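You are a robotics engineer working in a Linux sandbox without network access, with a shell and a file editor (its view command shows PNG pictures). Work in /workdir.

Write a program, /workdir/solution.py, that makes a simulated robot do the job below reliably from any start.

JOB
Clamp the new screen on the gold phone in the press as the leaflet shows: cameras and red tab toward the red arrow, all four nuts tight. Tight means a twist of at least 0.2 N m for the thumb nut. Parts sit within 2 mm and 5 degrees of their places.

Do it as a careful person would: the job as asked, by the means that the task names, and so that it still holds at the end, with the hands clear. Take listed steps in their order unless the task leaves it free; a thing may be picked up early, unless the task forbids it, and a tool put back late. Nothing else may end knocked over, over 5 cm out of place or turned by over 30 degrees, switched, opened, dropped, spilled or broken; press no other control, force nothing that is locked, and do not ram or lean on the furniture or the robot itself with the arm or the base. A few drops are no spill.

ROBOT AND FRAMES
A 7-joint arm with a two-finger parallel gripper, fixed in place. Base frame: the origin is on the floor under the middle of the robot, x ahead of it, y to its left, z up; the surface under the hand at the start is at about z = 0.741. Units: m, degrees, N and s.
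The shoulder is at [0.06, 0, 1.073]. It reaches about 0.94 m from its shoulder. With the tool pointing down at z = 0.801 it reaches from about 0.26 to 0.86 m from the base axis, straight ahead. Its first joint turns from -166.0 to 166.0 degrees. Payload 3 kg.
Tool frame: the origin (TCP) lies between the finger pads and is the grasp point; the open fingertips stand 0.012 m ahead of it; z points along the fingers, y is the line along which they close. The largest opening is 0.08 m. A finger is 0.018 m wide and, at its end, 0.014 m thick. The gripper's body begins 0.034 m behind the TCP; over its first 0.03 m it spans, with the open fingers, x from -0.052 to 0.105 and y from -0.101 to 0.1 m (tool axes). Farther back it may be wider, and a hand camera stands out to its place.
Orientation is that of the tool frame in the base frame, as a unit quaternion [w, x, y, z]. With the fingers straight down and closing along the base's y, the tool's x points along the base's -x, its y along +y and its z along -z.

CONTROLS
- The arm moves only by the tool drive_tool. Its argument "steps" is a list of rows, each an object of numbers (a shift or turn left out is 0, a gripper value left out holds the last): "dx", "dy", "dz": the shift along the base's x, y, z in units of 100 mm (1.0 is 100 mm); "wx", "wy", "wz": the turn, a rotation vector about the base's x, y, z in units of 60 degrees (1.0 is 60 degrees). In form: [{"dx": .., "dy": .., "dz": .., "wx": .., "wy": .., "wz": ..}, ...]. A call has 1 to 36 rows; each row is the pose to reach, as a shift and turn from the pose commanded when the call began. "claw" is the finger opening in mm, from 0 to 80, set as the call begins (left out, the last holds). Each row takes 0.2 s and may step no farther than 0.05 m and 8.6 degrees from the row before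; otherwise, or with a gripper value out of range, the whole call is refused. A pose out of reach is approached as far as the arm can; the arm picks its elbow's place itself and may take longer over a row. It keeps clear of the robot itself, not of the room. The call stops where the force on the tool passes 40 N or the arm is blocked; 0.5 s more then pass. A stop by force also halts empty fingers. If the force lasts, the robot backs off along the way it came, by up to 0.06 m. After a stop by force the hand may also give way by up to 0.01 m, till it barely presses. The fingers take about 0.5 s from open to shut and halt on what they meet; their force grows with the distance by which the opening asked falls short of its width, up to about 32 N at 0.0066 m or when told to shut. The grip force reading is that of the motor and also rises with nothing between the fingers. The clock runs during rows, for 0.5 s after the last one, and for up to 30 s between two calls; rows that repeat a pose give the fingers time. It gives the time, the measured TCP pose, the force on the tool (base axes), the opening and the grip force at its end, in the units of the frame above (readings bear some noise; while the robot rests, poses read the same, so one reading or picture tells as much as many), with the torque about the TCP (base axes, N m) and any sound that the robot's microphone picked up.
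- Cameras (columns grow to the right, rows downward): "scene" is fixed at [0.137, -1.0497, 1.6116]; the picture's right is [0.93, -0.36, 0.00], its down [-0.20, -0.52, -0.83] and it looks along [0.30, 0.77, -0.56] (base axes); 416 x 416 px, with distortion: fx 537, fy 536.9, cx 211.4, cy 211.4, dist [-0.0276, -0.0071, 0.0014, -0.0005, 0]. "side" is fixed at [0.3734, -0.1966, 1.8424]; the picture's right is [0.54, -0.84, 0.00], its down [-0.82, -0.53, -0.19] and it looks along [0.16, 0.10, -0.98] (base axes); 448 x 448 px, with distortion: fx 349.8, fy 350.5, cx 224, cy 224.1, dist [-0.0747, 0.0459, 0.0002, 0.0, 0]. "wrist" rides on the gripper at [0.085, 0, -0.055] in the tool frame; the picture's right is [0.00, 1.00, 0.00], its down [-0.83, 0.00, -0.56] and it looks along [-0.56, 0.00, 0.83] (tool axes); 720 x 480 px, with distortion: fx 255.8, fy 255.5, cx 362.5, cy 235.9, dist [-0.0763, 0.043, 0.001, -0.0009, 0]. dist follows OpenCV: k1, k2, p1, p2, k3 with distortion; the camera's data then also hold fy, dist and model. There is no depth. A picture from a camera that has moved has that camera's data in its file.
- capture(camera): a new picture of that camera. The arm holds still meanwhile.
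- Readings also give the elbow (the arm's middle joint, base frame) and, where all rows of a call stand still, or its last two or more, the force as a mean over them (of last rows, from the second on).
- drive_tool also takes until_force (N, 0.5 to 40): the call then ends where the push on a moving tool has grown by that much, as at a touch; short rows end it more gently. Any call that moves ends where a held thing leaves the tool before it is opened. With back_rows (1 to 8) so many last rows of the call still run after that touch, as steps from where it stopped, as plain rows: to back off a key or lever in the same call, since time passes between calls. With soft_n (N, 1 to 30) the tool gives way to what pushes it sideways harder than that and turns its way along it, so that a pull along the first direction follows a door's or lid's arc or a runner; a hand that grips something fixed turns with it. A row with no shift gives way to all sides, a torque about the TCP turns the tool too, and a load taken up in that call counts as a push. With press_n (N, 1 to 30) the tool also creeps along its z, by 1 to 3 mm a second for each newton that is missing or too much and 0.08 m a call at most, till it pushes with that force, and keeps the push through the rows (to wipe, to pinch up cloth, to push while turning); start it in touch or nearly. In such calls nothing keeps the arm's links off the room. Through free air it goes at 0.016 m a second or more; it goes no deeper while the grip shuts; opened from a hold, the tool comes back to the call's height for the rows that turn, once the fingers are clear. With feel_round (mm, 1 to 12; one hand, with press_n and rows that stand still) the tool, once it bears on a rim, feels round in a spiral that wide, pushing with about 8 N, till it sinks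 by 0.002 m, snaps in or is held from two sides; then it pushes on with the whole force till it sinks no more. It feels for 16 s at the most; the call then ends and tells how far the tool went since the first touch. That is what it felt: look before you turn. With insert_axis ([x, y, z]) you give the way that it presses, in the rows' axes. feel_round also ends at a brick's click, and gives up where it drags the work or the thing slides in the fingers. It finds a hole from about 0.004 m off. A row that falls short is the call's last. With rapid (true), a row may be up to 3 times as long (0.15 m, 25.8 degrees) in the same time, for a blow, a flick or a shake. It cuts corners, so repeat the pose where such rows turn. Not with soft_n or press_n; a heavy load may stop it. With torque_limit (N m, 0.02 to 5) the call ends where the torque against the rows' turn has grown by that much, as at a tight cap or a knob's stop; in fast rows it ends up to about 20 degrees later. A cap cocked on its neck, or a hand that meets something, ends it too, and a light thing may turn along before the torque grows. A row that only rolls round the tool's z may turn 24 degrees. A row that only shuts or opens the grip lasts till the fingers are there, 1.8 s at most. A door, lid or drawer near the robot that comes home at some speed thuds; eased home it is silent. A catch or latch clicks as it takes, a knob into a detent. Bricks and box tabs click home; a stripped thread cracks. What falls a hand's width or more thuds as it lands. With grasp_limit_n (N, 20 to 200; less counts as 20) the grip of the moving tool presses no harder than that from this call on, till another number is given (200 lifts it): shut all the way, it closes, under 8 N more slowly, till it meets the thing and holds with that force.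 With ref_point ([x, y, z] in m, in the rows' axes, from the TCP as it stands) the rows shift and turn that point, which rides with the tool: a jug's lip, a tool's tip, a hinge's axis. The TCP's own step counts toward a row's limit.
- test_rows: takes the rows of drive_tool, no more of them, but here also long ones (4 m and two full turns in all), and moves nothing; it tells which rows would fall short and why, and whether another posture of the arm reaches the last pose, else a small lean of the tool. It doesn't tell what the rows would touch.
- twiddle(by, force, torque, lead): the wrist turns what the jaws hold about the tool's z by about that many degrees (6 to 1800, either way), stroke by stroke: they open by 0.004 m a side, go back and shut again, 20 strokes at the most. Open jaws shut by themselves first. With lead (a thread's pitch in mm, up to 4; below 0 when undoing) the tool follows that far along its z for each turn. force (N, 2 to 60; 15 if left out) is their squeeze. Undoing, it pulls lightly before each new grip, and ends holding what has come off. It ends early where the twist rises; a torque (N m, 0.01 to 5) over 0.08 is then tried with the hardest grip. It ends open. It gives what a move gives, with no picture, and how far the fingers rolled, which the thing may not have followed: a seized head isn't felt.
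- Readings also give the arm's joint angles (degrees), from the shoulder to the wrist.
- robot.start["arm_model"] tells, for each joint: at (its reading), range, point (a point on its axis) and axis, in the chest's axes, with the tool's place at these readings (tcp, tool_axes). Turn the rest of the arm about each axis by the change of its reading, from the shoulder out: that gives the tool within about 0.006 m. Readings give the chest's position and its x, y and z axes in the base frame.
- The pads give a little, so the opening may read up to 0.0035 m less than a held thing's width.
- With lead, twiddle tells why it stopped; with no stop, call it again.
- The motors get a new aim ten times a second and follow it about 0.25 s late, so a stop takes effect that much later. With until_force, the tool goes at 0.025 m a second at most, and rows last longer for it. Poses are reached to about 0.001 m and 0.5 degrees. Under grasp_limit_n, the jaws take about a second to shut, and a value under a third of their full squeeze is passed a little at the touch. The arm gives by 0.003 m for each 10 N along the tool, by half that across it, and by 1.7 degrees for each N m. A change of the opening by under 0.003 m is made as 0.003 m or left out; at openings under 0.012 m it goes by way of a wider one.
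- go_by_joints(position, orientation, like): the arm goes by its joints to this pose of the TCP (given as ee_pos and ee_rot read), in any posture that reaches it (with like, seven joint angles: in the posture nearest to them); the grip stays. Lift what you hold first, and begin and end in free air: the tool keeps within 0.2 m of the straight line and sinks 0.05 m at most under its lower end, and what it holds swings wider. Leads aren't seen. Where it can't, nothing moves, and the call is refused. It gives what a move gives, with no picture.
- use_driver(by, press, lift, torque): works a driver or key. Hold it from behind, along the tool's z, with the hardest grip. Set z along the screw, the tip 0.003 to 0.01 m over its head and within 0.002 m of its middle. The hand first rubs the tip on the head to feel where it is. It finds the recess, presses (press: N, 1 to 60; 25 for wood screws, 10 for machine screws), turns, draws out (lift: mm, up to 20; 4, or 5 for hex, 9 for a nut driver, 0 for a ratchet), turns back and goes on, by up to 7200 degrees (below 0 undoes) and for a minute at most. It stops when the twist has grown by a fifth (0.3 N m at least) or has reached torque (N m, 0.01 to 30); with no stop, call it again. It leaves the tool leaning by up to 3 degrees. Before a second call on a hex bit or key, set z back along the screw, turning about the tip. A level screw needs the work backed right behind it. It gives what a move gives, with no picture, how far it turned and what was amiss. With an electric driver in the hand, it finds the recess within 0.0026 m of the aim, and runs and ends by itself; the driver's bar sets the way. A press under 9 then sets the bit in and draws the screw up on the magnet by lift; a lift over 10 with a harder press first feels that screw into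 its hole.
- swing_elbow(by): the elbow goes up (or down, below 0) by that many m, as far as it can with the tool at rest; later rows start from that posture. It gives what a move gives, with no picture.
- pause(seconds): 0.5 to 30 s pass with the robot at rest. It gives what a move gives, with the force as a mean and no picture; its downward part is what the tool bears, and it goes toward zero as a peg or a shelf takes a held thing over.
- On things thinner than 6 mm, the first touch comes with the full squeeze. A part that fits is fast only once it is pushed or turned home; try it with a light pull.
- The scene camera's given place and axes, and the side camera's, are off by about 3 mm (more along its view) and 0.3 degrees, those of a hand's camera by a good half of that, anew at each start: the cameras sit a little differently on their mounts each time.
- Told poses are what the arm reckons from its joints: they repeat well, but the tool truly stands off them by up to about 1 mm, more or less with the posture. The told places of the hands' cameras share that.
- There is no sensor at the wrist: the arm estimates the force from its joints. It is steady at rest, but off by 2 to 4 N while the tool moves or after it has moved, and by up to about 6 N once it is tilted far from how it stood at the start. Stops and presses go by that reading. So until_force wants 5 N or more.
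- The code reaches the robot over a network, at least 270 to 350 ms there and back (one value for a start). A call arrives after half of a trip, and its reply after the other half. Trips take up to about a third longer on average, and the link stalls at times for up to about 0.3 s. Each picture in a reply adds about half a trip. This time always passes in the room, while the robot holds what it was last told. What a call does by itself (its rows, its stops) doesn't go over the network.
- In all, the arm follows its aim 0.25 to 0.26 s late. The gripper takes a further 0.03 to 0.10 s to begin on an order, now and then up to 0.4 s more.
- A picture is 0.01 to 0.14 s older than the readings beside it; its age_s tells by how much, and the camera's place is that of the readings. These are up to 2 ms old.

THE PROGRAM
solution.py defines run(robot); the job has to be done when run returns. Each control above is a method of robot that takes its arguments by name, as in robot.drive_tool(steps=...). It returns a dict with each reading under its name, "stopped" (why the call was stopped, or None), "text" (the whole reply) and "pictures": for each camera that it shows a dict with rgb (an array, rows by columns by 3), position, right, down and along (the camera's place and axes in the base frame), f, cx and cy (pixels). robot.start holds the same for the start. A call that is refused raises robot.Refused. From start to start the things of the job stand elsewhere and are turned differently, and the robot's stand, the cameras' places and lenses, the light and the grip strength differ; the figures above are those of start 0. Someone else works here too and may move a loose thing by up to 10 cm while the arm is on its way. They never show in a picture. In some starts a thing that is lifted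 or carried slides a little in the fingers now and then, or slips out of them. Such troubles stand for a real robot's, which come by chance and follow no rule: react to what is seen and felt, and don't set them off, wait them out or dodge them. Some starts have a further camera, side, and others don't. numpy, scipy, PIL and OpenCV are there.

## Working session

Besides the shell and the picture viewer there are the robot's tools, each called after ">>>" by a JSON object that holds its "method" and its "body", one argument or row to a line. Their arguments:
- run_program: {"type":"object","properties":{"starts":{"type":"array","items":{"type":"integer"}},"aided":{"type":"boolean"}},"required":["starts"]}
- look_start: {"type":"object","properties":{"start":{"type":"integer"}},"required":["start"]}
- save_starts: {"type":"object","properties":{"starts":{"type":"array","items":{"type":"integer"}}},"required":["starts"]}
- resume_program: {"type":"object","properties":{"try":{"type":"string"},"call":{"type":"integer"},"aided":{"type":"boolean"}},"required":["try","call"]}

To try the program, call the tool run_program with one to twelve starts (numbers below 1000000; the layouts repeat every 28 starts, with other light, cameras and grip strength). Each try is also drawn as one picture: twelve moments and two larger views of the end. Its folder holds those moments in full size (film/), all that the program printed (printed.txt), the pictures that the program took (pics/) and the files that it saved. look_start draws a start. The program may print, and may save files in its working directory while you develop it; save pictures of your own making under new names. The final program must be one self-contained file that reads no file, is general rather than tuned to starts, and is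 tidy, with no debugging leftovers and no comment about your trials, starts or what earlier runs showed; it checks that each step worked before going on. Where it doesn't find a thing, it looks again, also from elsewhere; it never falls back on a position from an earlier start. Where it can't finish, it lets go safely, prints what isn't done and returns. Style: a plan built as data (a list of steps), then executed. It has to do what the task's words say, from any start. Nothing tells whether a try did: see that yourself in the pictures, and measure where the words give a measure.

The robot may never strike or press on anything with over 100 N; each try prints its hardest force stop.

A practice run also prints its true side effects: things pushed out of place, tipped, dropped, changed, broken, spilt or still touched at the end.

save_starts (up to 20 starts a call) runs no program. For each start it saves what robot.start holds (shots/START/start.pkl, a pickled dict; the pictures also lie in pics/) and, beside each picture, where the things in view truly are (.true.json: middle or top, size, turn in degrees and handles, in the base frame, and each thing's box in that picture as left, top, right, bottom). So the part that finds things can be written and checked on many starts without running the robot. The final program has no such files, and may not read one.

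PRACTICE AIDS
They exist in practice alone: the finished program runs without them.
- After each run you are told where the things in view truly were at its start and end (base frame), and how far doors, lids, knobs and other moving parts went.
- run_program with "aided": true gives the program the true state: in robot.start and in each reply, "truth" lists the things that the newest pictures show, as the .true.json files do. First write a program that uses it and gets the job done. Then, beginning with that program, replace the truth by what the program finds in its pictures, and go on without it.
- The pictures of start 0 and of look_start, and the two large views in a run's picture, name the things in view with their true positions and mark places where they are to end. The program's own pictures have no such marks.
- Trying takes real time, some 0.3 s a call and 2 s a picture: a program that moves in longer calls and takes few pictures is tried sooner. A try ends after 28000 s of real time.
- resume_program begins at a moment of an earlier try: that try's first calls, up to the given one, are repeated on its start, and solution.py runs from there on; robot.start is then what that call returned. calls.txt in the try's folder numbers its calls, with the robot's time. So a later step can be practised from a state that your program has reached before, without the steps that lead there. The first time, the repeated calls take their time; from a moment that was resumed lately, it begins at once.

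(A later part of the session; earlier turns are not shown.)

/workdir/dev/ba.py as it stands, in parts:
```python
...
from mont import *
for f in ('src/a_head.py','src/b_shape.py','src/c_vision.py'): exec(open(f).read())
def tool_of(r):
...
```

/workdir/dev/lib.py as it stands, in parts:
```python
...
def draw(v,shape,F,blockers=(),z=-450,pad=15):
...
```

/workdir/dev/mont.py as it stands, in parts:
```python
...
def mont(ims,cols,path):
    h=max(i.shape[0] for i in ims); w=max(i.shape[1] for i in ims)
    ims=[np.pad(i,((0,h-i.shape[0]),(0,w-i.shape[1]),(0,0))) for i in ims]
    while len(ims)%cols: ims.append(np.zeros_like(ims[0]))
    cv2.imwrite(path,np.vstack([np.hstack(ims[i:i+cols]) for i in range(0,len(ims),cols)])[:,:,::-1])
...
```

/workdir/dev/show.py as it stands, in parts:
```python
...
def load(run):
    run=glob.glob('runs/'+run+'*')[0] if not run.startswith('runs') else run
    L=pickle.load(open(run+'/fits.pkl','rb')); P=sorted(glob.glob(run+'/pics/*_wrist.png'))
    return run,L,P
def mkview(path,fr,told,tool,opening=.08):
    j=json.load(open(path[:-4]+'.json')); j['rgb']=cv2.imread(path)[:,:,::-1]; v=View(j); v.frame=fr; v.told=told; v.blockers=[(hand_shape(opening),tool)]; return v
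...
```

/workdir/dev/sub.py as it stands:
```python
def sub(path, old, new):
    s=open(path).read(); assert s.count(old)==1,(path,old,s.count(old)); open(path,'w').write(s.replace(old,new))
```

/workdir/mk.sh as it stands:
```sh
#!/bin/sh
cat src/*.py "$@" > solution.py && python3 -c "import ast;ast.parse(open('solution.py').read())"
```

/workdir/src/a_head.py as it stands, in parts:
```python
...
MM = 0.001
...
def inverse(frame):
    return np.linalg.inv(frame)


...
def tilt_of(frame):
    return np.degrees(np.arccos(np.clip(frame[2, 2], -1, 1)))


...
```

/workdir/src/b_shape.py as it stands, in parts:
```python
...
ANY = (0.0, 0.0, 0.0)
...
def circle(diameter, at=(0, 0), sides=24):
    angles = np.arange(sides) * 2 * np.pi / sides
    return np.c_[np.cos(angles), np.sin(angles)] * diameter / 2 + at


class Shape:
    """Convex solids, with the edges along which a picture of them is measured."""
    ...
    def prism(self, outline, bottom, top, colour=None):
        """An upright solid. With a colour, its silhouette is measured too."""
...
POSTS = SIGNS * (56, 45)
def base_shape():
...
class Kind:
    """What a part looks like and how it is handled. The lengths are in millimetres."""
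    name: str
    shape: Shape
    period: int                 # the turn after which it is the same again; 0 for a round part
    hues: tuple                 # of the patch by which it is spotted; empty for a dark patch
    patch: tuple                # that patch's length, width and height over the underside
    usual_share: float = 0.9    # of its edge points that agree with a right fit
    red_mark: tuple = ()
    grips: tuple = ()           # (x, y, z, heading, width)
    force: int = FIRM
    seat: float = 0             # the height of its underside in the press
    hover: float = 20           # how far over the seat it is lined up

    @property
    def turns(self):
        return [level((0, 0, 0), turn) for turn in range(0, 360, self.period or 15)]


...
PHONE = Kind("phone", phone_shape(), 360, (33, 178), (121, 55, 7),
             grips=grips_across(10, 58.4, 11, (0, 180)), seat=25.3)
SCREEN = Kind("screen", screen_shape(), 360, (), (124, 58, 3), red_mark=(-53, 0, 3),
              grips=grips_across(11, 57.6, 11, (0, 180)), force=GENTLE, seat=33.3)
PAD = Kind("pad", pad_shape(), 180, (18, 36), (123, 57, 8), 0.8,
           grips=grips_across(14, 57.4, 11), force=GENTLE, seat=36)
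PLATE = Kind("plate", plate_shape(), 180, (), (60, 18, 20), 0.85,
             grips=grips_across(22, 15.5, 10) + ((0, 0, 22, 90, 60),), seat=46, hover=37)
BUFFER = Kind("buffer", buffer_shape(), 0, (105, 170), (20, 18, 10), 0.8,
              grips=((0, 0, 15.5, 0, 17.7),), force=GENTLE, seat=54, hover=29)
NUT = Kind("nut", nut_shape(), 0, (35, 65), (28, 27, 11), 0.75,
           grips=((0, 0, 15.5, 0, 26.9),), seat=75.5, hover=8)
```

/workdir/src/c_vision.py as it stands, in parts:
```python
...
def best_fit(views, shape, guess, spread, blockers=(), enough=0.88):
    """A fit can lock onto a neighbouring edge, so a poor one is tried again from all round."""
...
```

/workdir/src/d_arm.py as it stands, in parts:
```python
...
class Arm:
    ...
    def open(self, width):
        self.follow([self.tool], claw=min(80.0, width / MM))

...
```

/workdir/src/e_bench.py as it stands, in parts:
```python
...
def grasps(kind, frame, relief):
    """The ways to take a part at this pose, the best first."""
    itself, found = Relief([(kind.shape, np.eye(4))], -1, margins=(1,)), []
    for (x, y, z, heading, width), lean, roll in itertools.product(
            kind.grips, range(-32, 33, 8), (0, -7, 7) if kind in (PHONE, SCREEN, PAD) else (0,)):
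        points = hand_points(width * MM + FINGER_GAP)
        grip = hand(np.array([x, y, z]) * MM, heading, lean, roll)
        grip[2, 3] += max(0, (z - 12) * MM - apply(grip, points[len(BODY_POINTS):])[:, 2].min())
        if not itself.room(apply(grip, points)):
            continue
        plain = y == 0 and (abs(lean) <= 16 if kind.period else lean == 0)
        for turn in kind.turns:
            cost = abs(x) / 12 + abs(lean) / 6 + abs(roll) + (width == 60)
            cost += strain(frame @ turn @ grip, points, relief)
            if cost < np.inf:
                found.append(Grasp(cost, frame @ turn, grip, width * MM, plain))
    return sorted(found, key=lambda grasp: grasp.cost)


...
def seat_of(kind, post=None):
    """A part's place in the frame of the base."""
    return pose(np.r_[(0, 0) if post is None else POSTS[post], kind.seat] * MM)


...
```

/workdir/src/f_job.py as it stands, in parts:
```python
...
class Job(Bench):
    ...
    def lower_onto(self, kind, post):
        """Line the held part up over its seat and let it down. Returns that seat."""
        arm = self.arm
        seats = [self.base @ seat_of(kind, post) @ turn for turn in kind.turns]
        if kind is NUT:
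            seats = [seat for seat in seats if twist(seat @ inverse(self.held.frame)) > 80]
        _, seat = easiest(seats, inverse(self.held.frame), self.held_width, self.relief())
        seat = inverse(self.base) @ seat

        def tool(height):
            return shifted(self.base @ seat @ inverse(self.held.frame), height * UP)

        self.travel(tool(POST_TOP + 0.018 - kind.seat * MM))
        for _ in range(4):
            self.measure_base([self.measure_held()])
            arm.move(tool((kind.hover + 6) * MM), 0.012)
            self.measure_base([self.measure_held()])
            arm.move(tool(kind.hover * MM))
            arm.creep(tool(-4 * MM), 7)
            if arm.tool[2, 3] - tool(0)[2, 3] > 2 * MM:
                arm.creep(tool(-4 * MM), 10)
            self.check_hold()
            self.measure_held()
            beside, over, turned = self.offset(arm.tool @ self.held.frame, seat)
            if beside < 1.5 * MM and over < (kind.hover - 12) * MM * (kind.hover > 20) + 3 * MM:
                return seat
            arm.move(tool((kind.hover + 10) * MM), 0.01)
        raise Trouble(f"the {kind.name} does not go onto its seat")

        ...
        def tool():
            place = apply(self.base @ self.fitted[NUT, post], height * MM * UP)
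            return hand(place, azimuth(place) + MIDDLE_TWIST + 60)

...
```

```bash
cd /workdir && sed -n '/lay the screen/,$p' runs/015_start19/debug.txt | cut -c1-170 | head -70
```

```text
== #87 t142 cpu16 lay the screen on the phone, red tab toward the arrow
      #91 p29 take 0.84 n142 d[-0.5, 0.2, 0.1] r[0.2, -0.1, 0.0]
    took screen cost 1.2 grip [0.0, 0.0, 11.0] tilt 0 twist 30 r 0.618 op 57.2
      #99 p30 measure_held 0.89 n126 d[-0.2, -0.2, 0.1] r[-0.1, 0.1, 0.1]
      #99 p30 measure_base 0.99 n102 d[0.2, 0.1, -0.0] r[-0.0, 0.0, -0.0]
      #101 p31 measure_held 0.92 n130 d[0.1, -0.0, 0.0] r[0.1, -0.0, -0.0]
      #101 p31 measure_base 1.00 n153 d[0.1, -0.4, -0.0] r[0.0, 0.0, -0.0]
      #103 drive_tool t168 z787.5 F[-0.2, -0.2, 0.4] op57.2 | stopped in row 6: the force on the tool changed by as much as was asked; th 
      #104 drive_tool t169 z787.8 F[0.0, 2.7, 2.0] op57.2 | stopped in row 2: the force on the tool changed by as much as was asked; th 
      #105 p32 measure_held 0.81 n107 d[1.4, -0.0, 0.3] r[0.1, 0.3, -0.0]
      offset 1.3 over 3.5 turn 0.5
      #107 p33 measure_held 0.90 n128 d[-1.4, -0.0, -0.3] r[0.1, -0.5, -0.0]
      #107 p33 measure_base 1.00 n157 d[-0.2, 0.4, 0.0] r[-0.0, 0.0, 0.0]
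      #109 p34 measure_held 0.89 n127 d[-0.1, -0.0, -0.0] r[0.0, -0.0, -0.0]
      #109 p34 measure_base 1.00 n153 d[-0.2, -0.1, -0.0] r[0.0, 0.0, -0.0]
      #111 drive_tool t178 z787.8 F[0.8, 0.7, -0.2] op57.2 | stopped in row 6: the force on the tool changed by as much as was asked; th 
      #112 drive_tool t179 z787.7 F[-0.9, 1.6, 2.6] op57.2 | stopped in row 2: the force on the tool changed by as much as was asked; th 
      #113 p35 measure_held 0.87 n110 d[1.5, 0.0, 0.3] r[-0.2, -0.3, 0.1]
      offset 1.5 over 3.4 turn 0.4
      #115 p36 measure_held 0.92 n130 d[-1.6, -0.0, -0.3] r[0.2, -0.5, -0.0]
      #115 p36 measure_base 1.00 n157 d[0.1, -0.0, -0.0] r[-0.0, 0.0, 0.0]
      #117 p37 measure_held 0.92 n130 d[-0.1, -0.0, 0.0] r[0.1, -0.0, -0.0]
      #117 p37 measure_base 1.00 n155 d[0.1, -0.2, -0.0] r[0.0, 0.0, -0.0]
      #119 drive_tool t187 z787.9 F[-0.1, -0.6, 4.0] op57.2 | stopped in row 5: the force on the tool changed by as much as was asked; th 
      #120 drive_tool t188 z787.7 F[-1.3, -0.5, 1.8] op57.2 | stopped in row 2: the force on the tool changed by as much as was asked; th 
      #121 p38 measure_held 0.85 n108 d[1.7, 0.0, 0.3] r[-0.0, -0.0, 0.0]
      offset 1.2 over 3.4 turn 0.6
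      #123 p39 measure_held 0.90 n127 d[-1.5, -0.0, -0.3] r[0.1, -0.5, -0.0]
      #123 p39 measure_base 1.00 n159 d[0.1, -0.2, -0.0] r[-0.0, 0.0, -0.0]
      #125 p40 measure_held 0.91 n129 d[-0.0, -0.0, -0.0] r[0.0, -0.0, -0.0]
      #125 p40 measure_base 1.00 n156 d[-0.2, 0.3, 0.0] r[-0.0, -0.0, 0.0]
      #127 drive_tool t196 z788.0 F[-1.1, -1.2, 2.9] op57.2 | stopped in row 5: the force on the tool changed by as much as was asked; th 
      #128 drive_tool t198 z788.1 F[-1.5, 0.9, 1.7] op57.2 | stopped in row 2: the force on the tool changed by as much as was asked; th 
      #129 p41 measure_held 0.82 n111 d[1.6, -0.0, 0.2] r[0.0, 0.6, 0.1]
      offset 1.5 over 3.8 turn 0.8
Trouble with the step 'lay the screen on the phone, red tab toward the arrow': the screen does not go onto its seat.
      #134 p42 measure_held 0.96 n137 d[-0.5, 0.1, -0.2] r[-0.5, -0.2, -0.1]
      #136 drive_tool t210 z765.8 F[-0.4, 0.9, 1.5] op57.2 | stopped in row 5: the force on the tool changed by as much as was asked; th 
    laid [611.5, 278.0, 754.7] y-78.6 t0.0
      #144 p44 remeasure_base 0.98 n454 d[0.5, 0.0, 0.0] r[-0.0, 0.0, 0.0]
    base [649.7, 81.5, 740.4] y-89.5 t0.0 short -50.7
    missing nut 1 views 6
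== #168 t273 cpu35 lay the screen on the phone, red tab toward the arrow
      #170 p57 take 0.89 n151 d[-1.6, -0.2, 0.0] r[0.2, -0.7, -0.1]
    took screen cost 1.2 grip [0.0, 0.0, 11.0] tilt 0 twist 30 r 0.618 op 57.2
      #175 drive_tool t288 z848.7 F[-0.5, 1.3, -1.1] op42.9 | stopped in row 4: the held thing left the tool; the commanded pose is now t 
Trouble with the step 'lay the screen on the phone, red tab toward the arrow': the arm was stopped (stopped in row 4: the held thing left the tool; the commanded pose is 
      #181 p59 remeasure_base 0.94 n436 d[0.2, -0.1, -0.0] r[-0.0, 0.0, -0.0]
    base [649.6, 81.3, 740.4] y-89.6 t0.0 short -50.7
    missing nut 1 views 6
== #205 t347 cpu54 lay the screen on the phone, red tab toward the arrow
      #207 p72 take 0.27 n46 d[3.8, -0.1, -0.1] r[0.0, -0.1, 1.5]
Trouble with the step 'lay the screen on the phone, red tab toward the arrow': the screen is not where it was.
      #213 p74 remeasure_base 0.97 n450 d[-0.1, 0.2, 0.0] r[-0.0, -0.0, 0.0]
    base [649.8, 81.5, 740.5] y-89.6 t0.0 short -50.5
    missing screen 1 views 6
    missing nut 1 views 6
    missing screen 1 views 12
    missing screen 1 views 17
== #248 t481 cpu190 lay the screen on the phone, red tab toward the arrow
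Trouble with the step 'lay the screen on the phone, red tab toward the arrow': no screen is in sight and in reach.
      #255 p93 remeasure_base 0.95 n443 d[-0.3, 0.1, 0.0] r[0.0, 0.0, -0.0]
    base [649.9, 81.8, 740.5] y-89.6 t0.0 short -50.4
    missing screen 1 views 6
    missing nut 1 views 6
    missing screen 1 views 12
    missing screen 1 views 17
== #290 t638 cpu301 lay the screen on the phone, red tab toward the arrow
Trouble with the step 'lay the screen on the phone, red tab toward the arrow': no screen is in sight and in reach.
Not done: lay the screen on the phone, red tab toward the arrow; lay the pad on the screen; slide the plate onto the four posts; put a buffer on post 1; put a buffer on p
```

View /workdir/runs/015_start19/film.png

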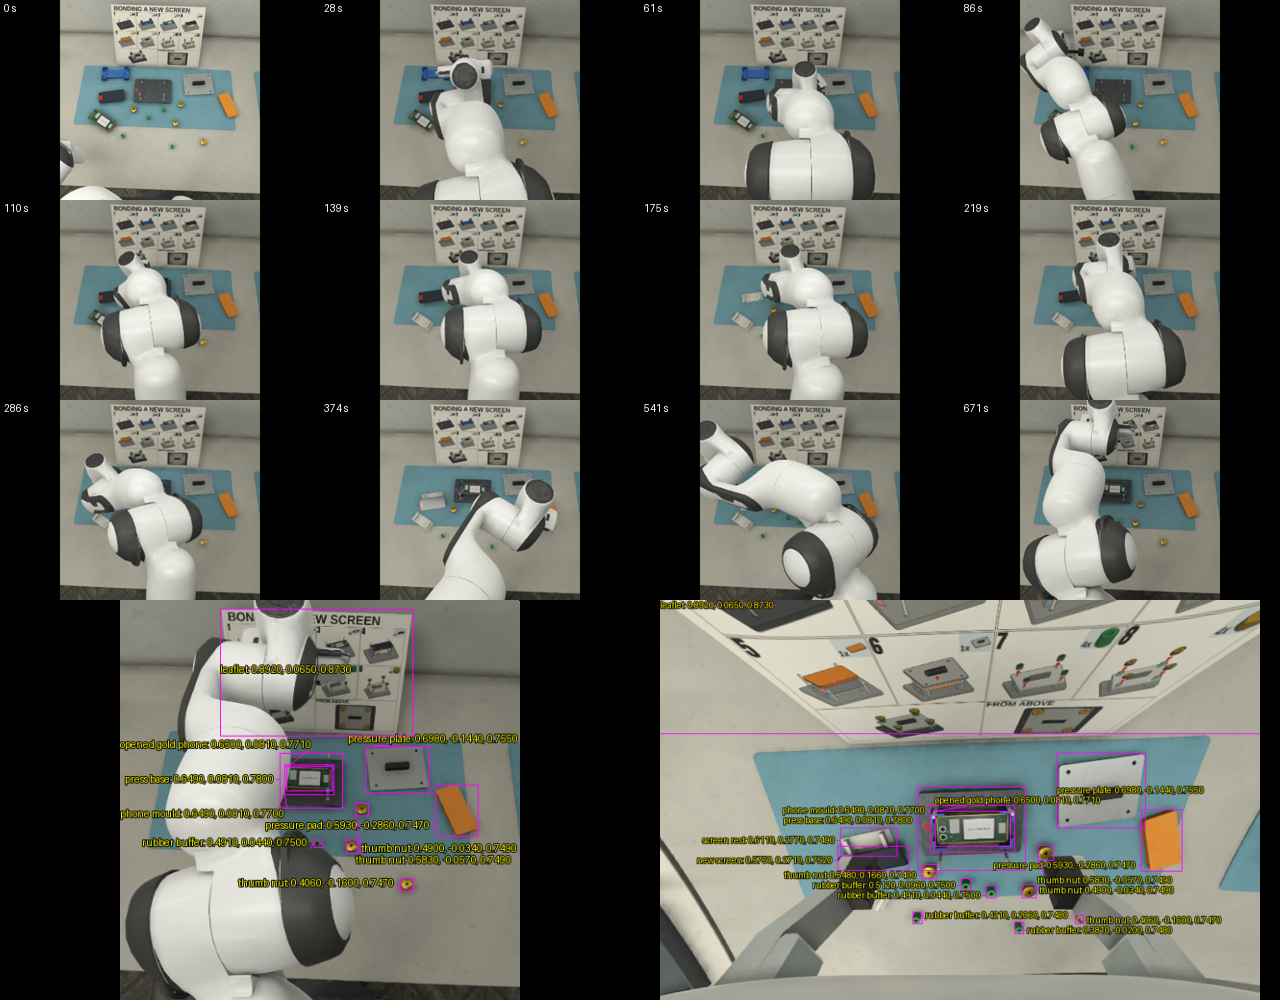

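```bash
cd /workdir && python3 - <<'EOF'
import sys; sys.argv=['x']; __name__='x'; exec(open('dev/show.py').read())
run,L,P=load('015')
for e in L:
    if e[1] in (72,): print([t for t in e[6] if 'screen' in t['name']])
mont([cv2.imread(P[i])[:,:,::-1] for i in (72,60,65,66)],2,'view/a.png')
EOF
```

```text
[{'name': 'new screen', 'centre': [0.575, 0.271, 0.752], 'size': [0.124, 0.058, 0.003], 'yaw': -79.0, 'tilt': 18, 'foot_top_z': [0.742, 0.762]}, {'name': 'screen rest', 'centre': [0.611, 0.277, 0.749], 'size': [0.1, 0.044, 0.014], 'yaw': -79.0, 'tilt': 0, 'foot_top_z': [0.742, 0.756]}]
```

View /workdir/view/a.png

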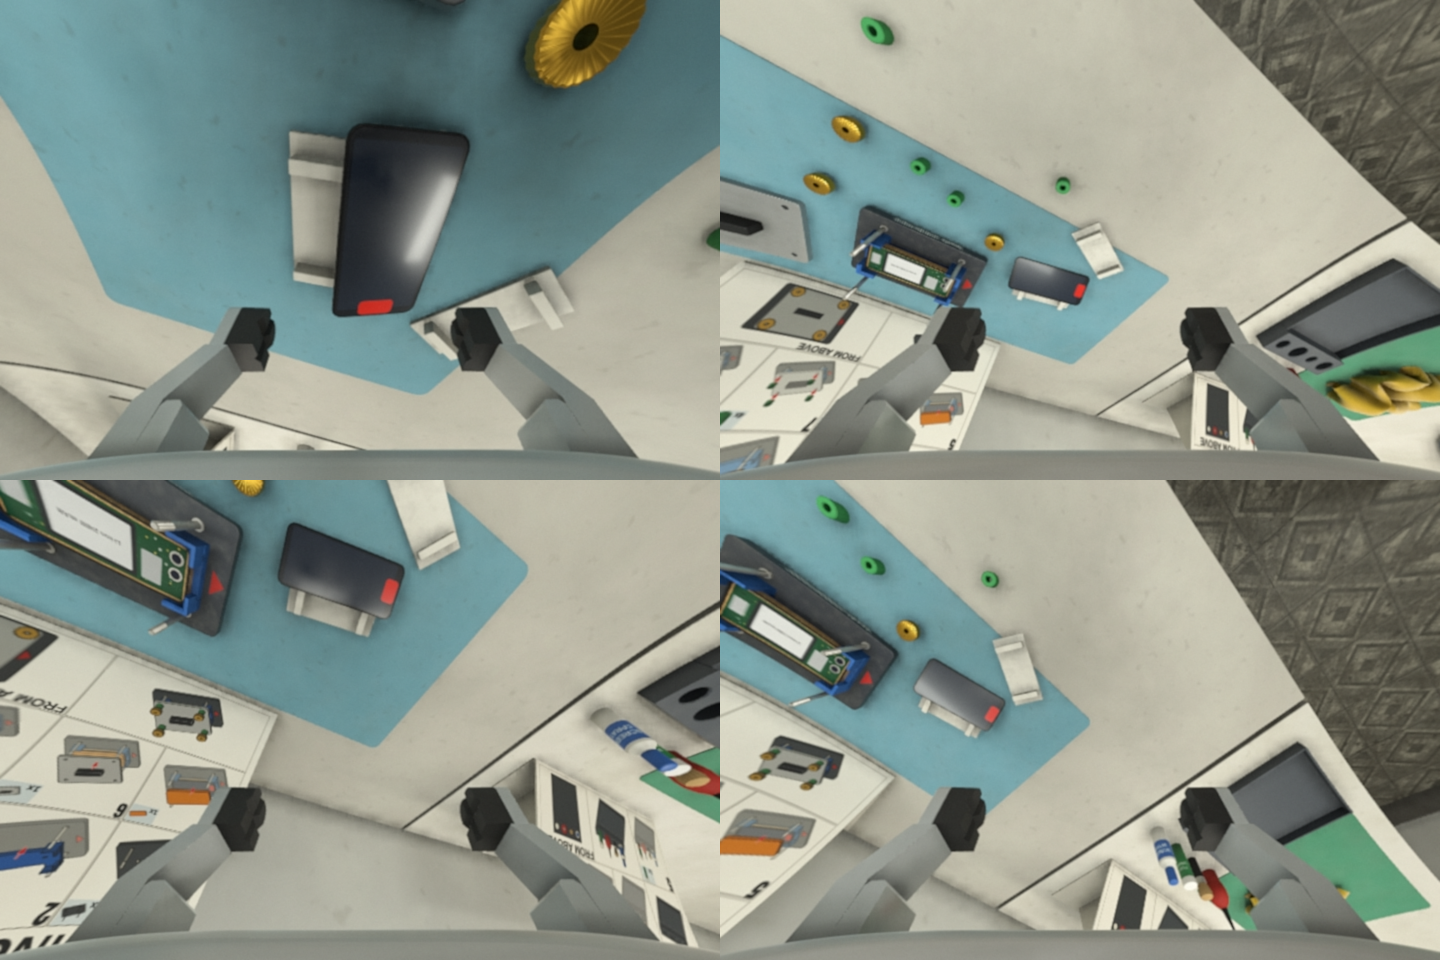

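```bash
cd /workdir && python3 - <<'EOF'
exec(open('dev/sub.py').read())
sub('src/f_job.py','''            if beside < 1.5 * MM and over < (kind.hover - 12) * MM * (kind.hover > 20) + 3 * MM:
''','''            if beside < 2 * MM and over < kind.fall * MM:
''')
sub('src/f_job.py','''            if arm.tool[2, 3] - tool(0)[2, 3] > 2 * MM:
''','''            if arm.tool[2, 3] - tool(0)[2, 3] > 4 * MM:
''')
sub('src/b_shape.py','''    hover: float = 20           # how far over the seat it is lined up
''','''    hover: float = 20           # how far over the seat it is lined up
    fall: float = 5             # from how far over the seat it is guided home when let go
''')
sub('src/b_shape.py','seat=46, hover=37)','seat=46, hover=37, fall=24)')
sub('src/b_shape.py','seat=54, hover=29)','seat=54, hover=29, fall=18)')
sub('src/b_shape.py','seat=75.5, hover=8)','seat=75.5, hover=8, fall=1.2)')
sub('src/e_bench.py','(0, -7, 7) if kind in (PHONE, SCREEN, PAD) else (0,)','(0,)')
EOF
./mk.sh dev/dbg.py
```

```text
(no output)
```

>>> {"method": "run_program", "body": {
  "starts": [47],
  "aided": true
}}

```text
start 47: the program ran to its end; ended at 601 s after 379 calls; force stops 1, the hardest at 40 N; side effects: none; picture: runs/016_start47/film.png
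truly, at the start (base frame, m): press base middle [0.649, 0.081, 0.78], turned -90.0 degrees; phone mould middle [0.738, 0.275, 0.755], turned -87.0 degrees; opened gold phone middle [0.487, 0.308, 0.76], turned -121.0 degrees; new screen middle [0.611, 0.277, 0.757], turned -79.0 degrees; pressure pad middle [0.593, -0.286, 0.747], turned 21.0 degrees; pressure plate middle [0.698, -0.144, 0.755], turned -84.0 degrees; rubber buffer middle [0.421, 0.206, 0.748], turned 14.0 degrees; rubber buffer middle [0.555, 0.024, 0.75], turned -174.0 degrees; rubber buffer middle [0.381, -0.02, 0.748], turned -147.0 degrees; rubber buffer middle [0.512, 0.096, 0.75], turned -100.0 degrees; thumb nut middle [0.49, -0.034, 0.749], turned 52.0 degrees; thumb nut middle [0.548, 0.166, 0.749], turned 173.0 degrees; thumb nut middle [0.406, -0.16, 0.747], turned 166.0 degrees; thumb nut middle [0.583, -0.057, 0.749], turned 68.0 degrees; screen rest middle [0.611, 0.277, 0.749], turned -79.0 degrees
truly, at the end (base frame, m): press base middle [0.649, 0.081, 0.78], turned -90.0 degrees; phone mould middle [0.649, 0.081, 0.77], turned -90.0 degrees; opened gold phone middle [0.65, 0.08, 0.771], turned -90.0 degrees; new screen middle [0.65, 0.081, 0.776], turned -90.0 degrees; pressure pad middle [0.65, 0.08, 0.783], turned 90.0 degrees; pressure plate middle [0.65, 0.081, 0.801], turned -90.0 degrees; rubber buffer middle [0.421, 0.204, 0.748], turned -2.0 degrees; rubber buffer middle [0.493, 0.028, 0.75], turned -103.0 degrees; rubber buffer middle [0.381, -0.022, 0.748], turned -146.0 degrees; rubber buffer middle [0.512, 0.096, 0.75], turned -100.0 degrees; thumb nut middle [0.49, -0.034, 0.749], turned 52.0 degrees; thumb nut middle [0.548, 0.166, 0.749], turned 173.0 degrees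; thumb nut middle [0.406, -0.16, 0.747], turned 166.0 degrees; thumb nut middle [0.583, -0.057, 0.749], turned 68.0 degrees; phone rest middle [0.487, 0.308, 0.749], turned -121.0 degrees; screen rest middle [0.611, 0.277, 0.749], turned -79.0 degrees
Trouble with the step 'put a buffer on post 1': the buffer does not sit right in the fingers.
Trouble with the step 'put a buffer on post 1': the buffer does not sit right in the fingers.
Trouble with the step 'put a buffer on post 1': the buffer does not sit right in the fingers.
Trouble with the step 'put a buffer on post 1': the buffer does not sit right in the fingers.
Trouble with the step 'put a buffer on post 1': the buffer does not sit right in the fingers.
Not done: put a buffer on post 1; put a buffer on post 2; put a buffer on post 3; put a buffer on post 4; screw a nut onto post 1; screw a nut onto post 2; scre | last: == #345 t544 cpu36 put a buffer on post 1
```

```bash
cd /workdir && grep -n 'stopped' runs/016_start47/debug.txt | grep -v 'changed by as much' | cut -c1-250;  sed -n '/lay the pad/,$p' runs/016_start47/debug.txt | cut -c1-140 | head -64; python3 - <<'EOF'
import sys; sys.argv=['x']; __name__='x'; exec(open('dev/show.py').read())
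run,L,P=load('016'); ims=[]
for who,n,vs,names,guess,res,truth in L:
    if who=='measure_held' and names==['buffer']:
        v=mkview(P[n],*vs[0]); ims.append(draw(v,BUFFER.shape,res,z=-400))
mont(ims[:12],4,'view/a.png')
EOF
```

```text
133:      #283 drive_tool t447 z756.4 F[1.5, -1.0, -0.6] op16.6 | stopped in row 5: the force on the tool passed its limit at 40 N (the readi 
== #119 t193 cpu17 lay the pad on the screen
      #123 p34 take 1.00 n163 d[-0.2, 0.5, 0.4] r[-0.1, -0.4, 0.1]
    took pad cost 0.8 grip [0.0, 0.0, 14.0] tilt 0 twist 4 r 0.605 op 55.0
      #131 p35 measure_held 0.80 n100 d[0.7, 0.2, -0.6] r[0.2, -0.8, 0.5]
      #131 p35 measure_base 0.99 n105 d[0.1, 0.1, 0.0] r[-0.0, -0.0, 0.1]
      #133 p36 measure_held 0.81 n101 d[-0.0, 0.0, 0.1] r[0.1, 0.0, 0.0]
      #133 p36 measure_base 1.00 n162 d[-0.1, -0.1, -0.0] r[-0.0, -0.0, -0.0]
      #135 drive_tool t220 z793.1 F[0.1, 1.0, 1.4] op55.0 | stopped in row 5: the force on the tool changed by as much as was asked; th 
      #136 p37 measure_held 0.82 n98 d[-0.1, -0.1, 0.0] r[-0.1, 0.3, -0.1]
      offset 0.8 over 1.4 turn 0.5
      #139 p38 check_seated 1.00 n150 d[-1.2, -0.5, 2.1] r[-0.0, 1.2, -0.3]
      offset 1.3 over 2.1 turn 1.2
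== #139 t224 cpu18 slide the plate onto the four posts
      #143 p39 take 0.97 n154 d[0.4, -0.0, 0.3] r[0.1, -0.0, -0.1]
    took plate cost 0.9 grip [0.0, 0.0, 22.0] tilt 0 twist 64 r 0.654 op 15.8
      #151 p40 measure_held 0.88 n124 d[0.2, -0.2, 0.4] r[0.0, -0.1, -0.1]
      #151 p40 measure_base 0.98 n83 d[0.4, 0.3, 0.0] r[0.0, -0.0, -0.1]
      #153 p41 measure_held 0.89 n126 d[0.0, 0.0, 0.0] r[-0.0, -0.0, -0.0]
      #153 p41 measure_base 0.98 n83 d[-0.3, 0.1, 0.0] r[0.0, -0.0, 0.0]
      #155 drive_tool t249 z812.0 F[-0.6, -0.2, -3.9] op15.8 | stopped in row 10: the force on the tool changed by as much as was asked; t 
      #156 p42 measure_held 1.00 n102 d[0.0, -0.0, 0.0] r[0.1, -0.1, 0.0]
      offset 0.1 over 3.0 turn 0.5
      #159 p43 check_seated 1.00 n124 d[-0.1, 0.1, 0.5] r[0.1, -0.0, -0.0]
      offset 0.1 over 0.5 turn 0.1
== #159 t253 cpu18 put a buffer on post 1
      #162 p44 take 0.96 n91 d[-0.6, -0.1, 0.1] r[-0.0, -0.0, 0.0]
    took buffer cost 0.8 grip [0.0, 0.0, 15.5] tilt 0 twist -0 r 0.435 op 15.8
      #170 p45 measure_held 0.93 n37 d[0.8, -0.1, 0.2] r[0.0, 0.1, 0.0]
      #170 p45 measure_base 0.91 n31 d[-0.1, -0.5, 0.0] r[-0.0, -0.0, -0.0]
      #172 p46 measure_held 0.90 n36 d[-0.2, -0.1, 0.1] r[0.0, 0.1, -0.0]
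      #172 p46 measure_base 1.00 n36 d[-0.2, 0.3, 0.0] r[-0.0, -0.0, -0.0]
      #175 p47 measure_held 0.89 n16 d[-0.2, -0.0, 0.0] r[0.0, -0.0, 0.0]
Trouble with the step 'put a buffer on post 1': the buffer does not sit right in the fingers.
      #180 p48 measure_held 0.90 n38 d[-0.3, -0.0, 0.2] r[0.0, -0.0, 0.0]
      #182 drive_tool t289 z756.8 F[0.0, 0.2, -0.4] op17.3 | stopped in row 5: the force on the tool changed by as much as was asked; th 
    laid [493.7, 28.6, 741.4] y48.6 t0.0
      #190 p50 remeasure_base 0.98 n127 d[0.5, -0.5, -0.0] r[0.0, 0.0, 0.2]
    base [649.2, 81.1, 741.3] y-89.8 t0.0 short -45.9
== #202 t318 cpu22 put a buffer on post 1
      #204 p57 take 0.99 n94 d[-1.2, -0.4, -0.1] r[-0.0, -0.0, 0.0]
    took buffer cost 0.8 grip [0.0, 0.0, 15.5] tilt 0 twist -1 r 0.414 op 16.1
      #212 p58 measure_held 0.75 n30 d[0.2, -0.0, -0.3] r[0.0, 0.1, 0.0]
      #212 p58 measure_base 1.00 n26 d[0.2, 0.3, 0.0] r[0.0, -0.0, 0.0]
      #214 p59 measure_held 0.88 n35 d[0.3, -0.0, -0.3] r[0.0, 0.2, -0.0]
      #214 p59 measure_base 1.00 n27 d[-0.2, -0.1, 0.0] r[0.0, -0.0, -0.0]
      #216 drive_tool t345 z833.4 F[0.7, 0.9, 0.2] op16.1 | stopped in row 4: the force on the tool changed by as much as was asked; th 
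      #217 drive_tool t346 z833.2 F[-0.2, -0.2, -1.4] op16.1 | stopped in row 3: the force on the tool changed by as much as was asked; th 
      #218 p60 measure_held 0.75 n30 d[0.2, 0.0, -0.4] r[-0.0, 0.2, -0.0]
      offset 1.0 over 21.7 turn 0.2
      #220 p61 measure_held 0.78 n31 d[0.3, -0.0, -0.3] r[0.0, 0.3, -0.0]
      #220 p61 measure_base 1.00 n27 d[0.3, 0.0, 0.0] r[0.0, -0.0, -0.0]
      #222 p62 measure_held 0.80 n32 d[0.3, 0.0, -0.2] r[-0.0, 0.2, 0.0]
      #222 p62 measure_base 1.00 n27 d[0.1, -0.0, -0.0] r[-0.0, 0.0, -0.0]
      #224 drive_tool t354 z819.6 F[1.7, -0.1, -0.6] op16.9 | stopped in row 7: the force on the tool changed by as much as was asked; th 
      #226 p63 measure_held 0.95 n18 d[-0.0, -0.0, 0.0] r[0.0, -0.0, -0.0]
Trouble with the step 'put a buffer on post 1': the buffer does not sit right in the fingers.
      #231 p64 measure_held 0.95 n38 d[-0.1, -0.1, 0.2] r[0.0, -0.1, 0.0]
      #233 drive_tool t368 z756.5 F[-0.4, -1.5, 2.6] op16.8 | stopped in row 5: the force on the tool changed by as much as was asked; th 
    laid [421.2, 204.2, 741.2] y74.1 t0.0
      #241 p66 remeasure_base 0.98 n125 d[0.0, -0.2, -0.0] r[0.0, 0.0, -0.2]
    base [649.2, 80.6, 741.3] y-90.0 t0.0 short -45.8
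== #253 t398 cpu27 put a buffer on post 1
      #256 p73 take 0.97 n92 d[-1.4, 0.0, -0.1] r[-0.0, -0.0, -0.0]
    took buffer cost 0.8 grip [0.0, 0.0, 15.5] tilt 0 twist 2 r 0.320 op 15.8
```

View /workdir/view/a.png

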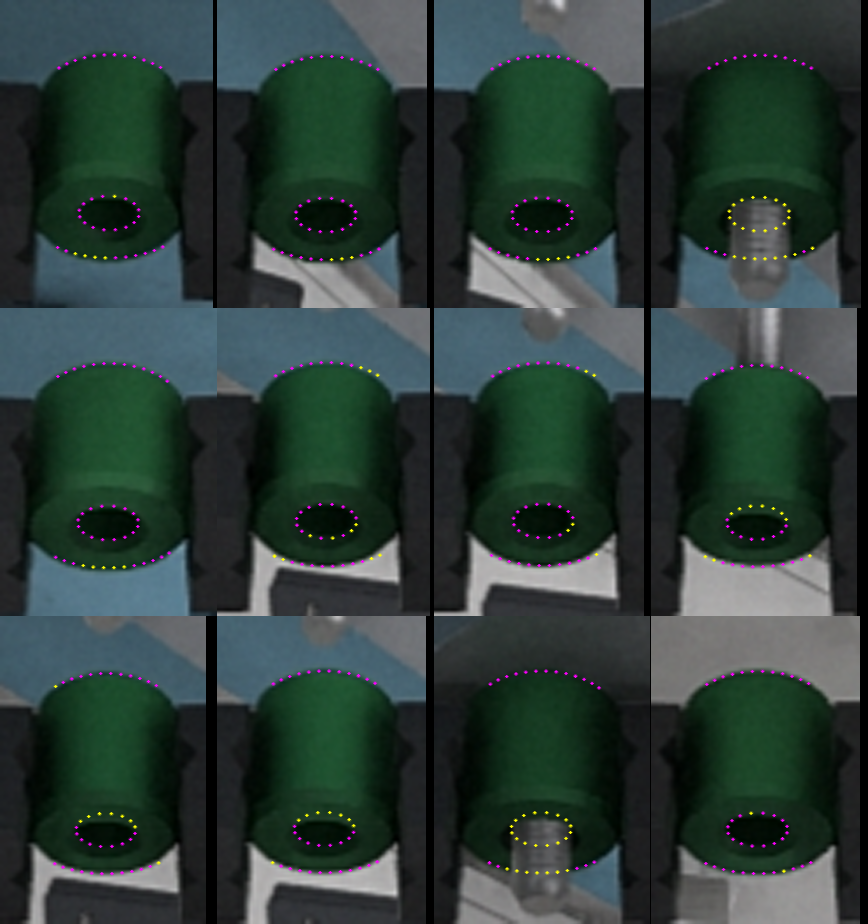

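```bash
cd /workdir && sed -n '131,134p' runs/016_start47/debug.txt | cut -c1-200; python3 - <<'EOF'
import sys; sys.argv=['x']; __name__='x'; exec(open('dev/show.py').read())
run,L,P=load('016'); ims=[]
S=Shape(1.2).prism(circle(6,POSTS[0],12),54,76.5,ANY)
for who,n,vs,names,guess,res,truth in L:
    if who=='measure_base' and n>=45:
        v=mkview(P[n],*vs[0]); ims.append(draw(v,S,res,z=-400,pad=25))
mont([cv2.resize(cv2.imread(P[n])[:,:,::-1],None,fx=.8,fy=.8,interpolation=cv2.INTER_AREA) for n in (45,58)],2,'view/b.png')
mont(ims[:8],4,'view/a.png')
a,b=cv2.imread('view/a.png'),cv2.imread('view/b.png'); mont([a[:,:,::-1]],1,'view/a.png')
w=max(a.shape[1],b.shape[1]); cv2.imwrite('view/a.png',np.vstack([np.pad(i,((0,0),(0,w-i.shape[1]),(0,0))) for i in (a,b)]))
EOF
```

```text
Trouble with the step 'put a buffer on post 1': the buffer does not sit right in the fingers.
      #281 p80 measure_held 1.00 n40 d[-0.2, -0.1, -0.0] r[0.0, 0.0, -0.0]
      #283 drive_tool t447 z756.4 F[1.5, -1.0, -0.6] op16.6 | stopped in row 5: the force on the tool passed its limit at 40 N (the readi 
    laid [380.0, -22.1, 741.1] y43.6 t0.0
```

View /workdir/view/a.png

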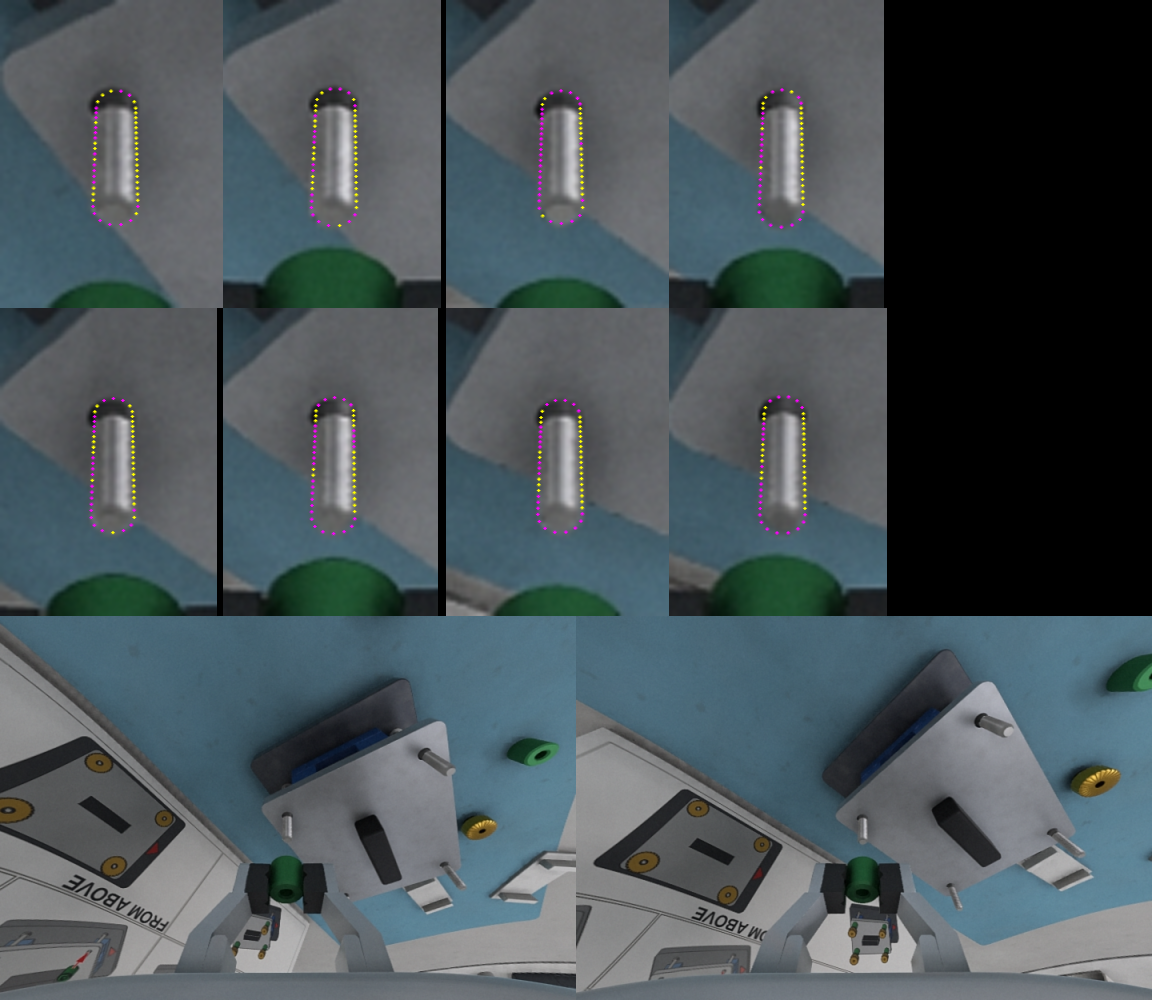

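```bash
cd /workdir && cat > dev/t13.py <<'EOF'
import sys; sys.argv=['x']; __name__='x'; exec(open('dev/show.py').read())
run,L,P=load('016'); ims=[]
for who,n,vs,names,guess,res,truth in L:
    if who=='measure_held' and names==['buffer']:
        v=mkview(P[n],*vs[0]); r=best_fit([v],BUFFER.shape,guess,[2,.2,.7,.1,6,.01],(),.95); d=inverse(res)@r.frame
        print(n,'%.2f'%r.share,r.count,(d[:3,3]*1e3).round(1),'tilt %.1f'%tilt_of(r.frame),[t['tilt'] for t in truth if 'buffer' in t['name'] and np.linalg.norm(t['centre']-res[:3,3])<.015])
for dia in (5.5,5.8,6):
  S=base_shape()
  for post in POSTS: S.prism(circle(dia,post,12),56,76.3,ANY)
  S.solids=[s for i,s in enumerate(S.solids) if not 1<=i<=4]
  out=[]
  for who,n,vs,names,guess,res,truth in L:
    if who=='measure_base' and n>=45:
        v=mkview(P[n],*vs[0]); r=best_fit([v],S,guess,[1,1,.05,.02,.02,.3],[(PLATE.shape,guess@seat_of(PLATE))],.8); d=inverse(res)@r.frame
        out.append('%.2f %d %s'%(r.share,r.count,(r.frame[:2,3]*1e3).round(1)))
  print(dia,out)
print([(res[:2,3]*1e3).round(1).tolist() for who,n,vs,names,guess,res,truth in L if who=='measure_base' and n>=45])
EOF
python3 dev/t13.py
```

```text
16 0.88 35 [-0.3 -0.   0.1] tilt 1.1 [0]
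45 0.88 35 [-0.2 -0.   0.1] tilt 0.4 [0]
46 0.80 32 [-0.2 -0.  -0. ] tilt 1.4 [0]
47 0.45 18 [ 0.2 -0.   0. ] tilt 1.2 [0]
48 0.95 40 [ 0.1 -0.   0.2] tilt 1.4 [0]
58 0.85 34 [ 0.1 -0.  -0.2] tilt 0.9 [1]
59 0.93 37 [ 0.1 -0.  -0.2] tilt 0.9 [0]
60 0.80 32 [-0.7 -0.   0.2] tilt 3.5 [5]
61 0.82 33 [-0.4 -0.   0.1] tilt 2.6 [5]
62 0.82 33 [-0.3  0.   0. ] tilt 1.7 [5]
63 0.46 19 [ 0.1 -0.   0. ] tilt 0.9 [3]
64 0.95 38 [ 0.1 -0.   0. ] tilt 1.1 [1]
74 0.85 34 [ 0.1 -0.  -0.1] tilt 0.3 [0]
75 0.82 33 [ 0.1 -0.  -0.1] tilt 0.3 [0]
76 0.90 36 [-0.1 -0.  -0. ] tilt 1.4 [1]
77 0.93 37 [-0.1 -0.  -0. ] tilt 0.9 [1]
78 0.88 35 [-0.  -0.  -0.1] tilt 0.8 [0]
79 0.47 19 [ 0.4 -0.  -0.2] tilt 1.7 [0]
80 1.00 40 [ 0.  0. -0.] tilt 0.1 [1]
90 0.90 36 [-0.1 -0.   0.1] tilt 0.2 [1]
91 0.88 35 [-0.2 -0.   0. ] tilt 0.7 [1]
92 0.46 19 [ 0.2 -0.   0.1] tilt 1.5 [1]
93 0.86 36 [-0.2  0.   0.1] tilt 0.5 [0]
103 0.87 33 [ 0.2 -0.  -0.1] tilt 0.4 [1]
104 0.85 33 [ 0.2 -0.  -0.1] tilt 0.5 [1]
105 0.92 36 [-0.   0.  -0.1] tilt 0.9 [1]
106 0.90 35 [-0.1  0.  -0. ] tilt 0.9 [1]
107 0.95 37 [-0.  0. -0.] tilt 0.2 [0]
108 0.50 20 [ 0. -0.  0.] tilt 0.2 [1]
109 0.95 38 [ 0.5  0.  -0.3] tilt 0.6 [0]
5.5 ['0.84 93 [649.4  81.1]', '0.75 92 [649.6  81.3]', '0.81 104 [649.7  80.7]', '0.82 106 [649.6  80.8]', '0.77 98 [649.6  80.5]', '0.77 99 [649.5  80.5]', '0.72 83 [649.2  80.4]', '0.69 78 [649.3  80.4]', '0.74 85 [649.3  80.4]', '0.70 80 [649.1  80.4]', '0.80 94 [649.2  80.6]', '0.81 100 [649.4  80.7]', '0.76 84 [649.2  80.7]', '0.81 100 [649.2  80.8]', '0.81 97 [649.3  80.6]', '0.78 96 [649.3  80.6]']
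5.8 ['0.86 96 [649.4  81.2]', '0.80 97 [649.6  81.6]', '0.81 102 [649.8  80.7]', '0.80 103 [649.6  80.9]', '0.75 96 [649.6  80.6]', '0.76 97 [649.6  80.6]', '0.67 76 [649.2  80.6]', '0.62 69 [649.3  80.5]', '0.68 78 [649.2  80.5]', '0.64 72 [649.1  80.6]', '0.86 102 [649.2  80.8]', '0.86 105 [649.5  80.8]', '0.83 91 [649.1  80.8]', '0.83 101 [649.2  81. ]', '0.87 104 [649.3  80.7]', '0.84 102 [649.3  80.8]']
6 ['0.85 94 [649.4  81.2]', '0.80 97 [649.7  81.5]', '0.80 100 [649.7  80.9]', '0.73 94 [649.6  81.1]', '0.72 92 [649.7  80.7]', '0.77 99 [649.6  80.7]', '0.65 74 [649.3  80.7]', '0.61 69 [649.4  79.6]', '0.64 74 [649.3  79.9]', '0.60 68 [649.   80.7]', '0.87 100 [649.2  80.8]', '0.87 105 [649.5  80.8]', '0.87 95 [649.1  80.8]', '0.86 104 [649.2  81. ]', '0.84 101 [649.3  80.7]', '0.86 104 [649.3  80.8]']
[[649.4, 81.4], [649.7, 81.5], [649.5, 80.9], [649.4, 81.0], [649.4, 80.7], [649.4, 80.6], [649.1, 80.6], [649.2, 80.5], [649.1, 80.5], [649.0, 80.6], [649.0, 80.8], [649.3, 80.9], [649.0, 80.7], [649.1, 81.0], [649.3, 80.7], [649.3, 80.7]]
```

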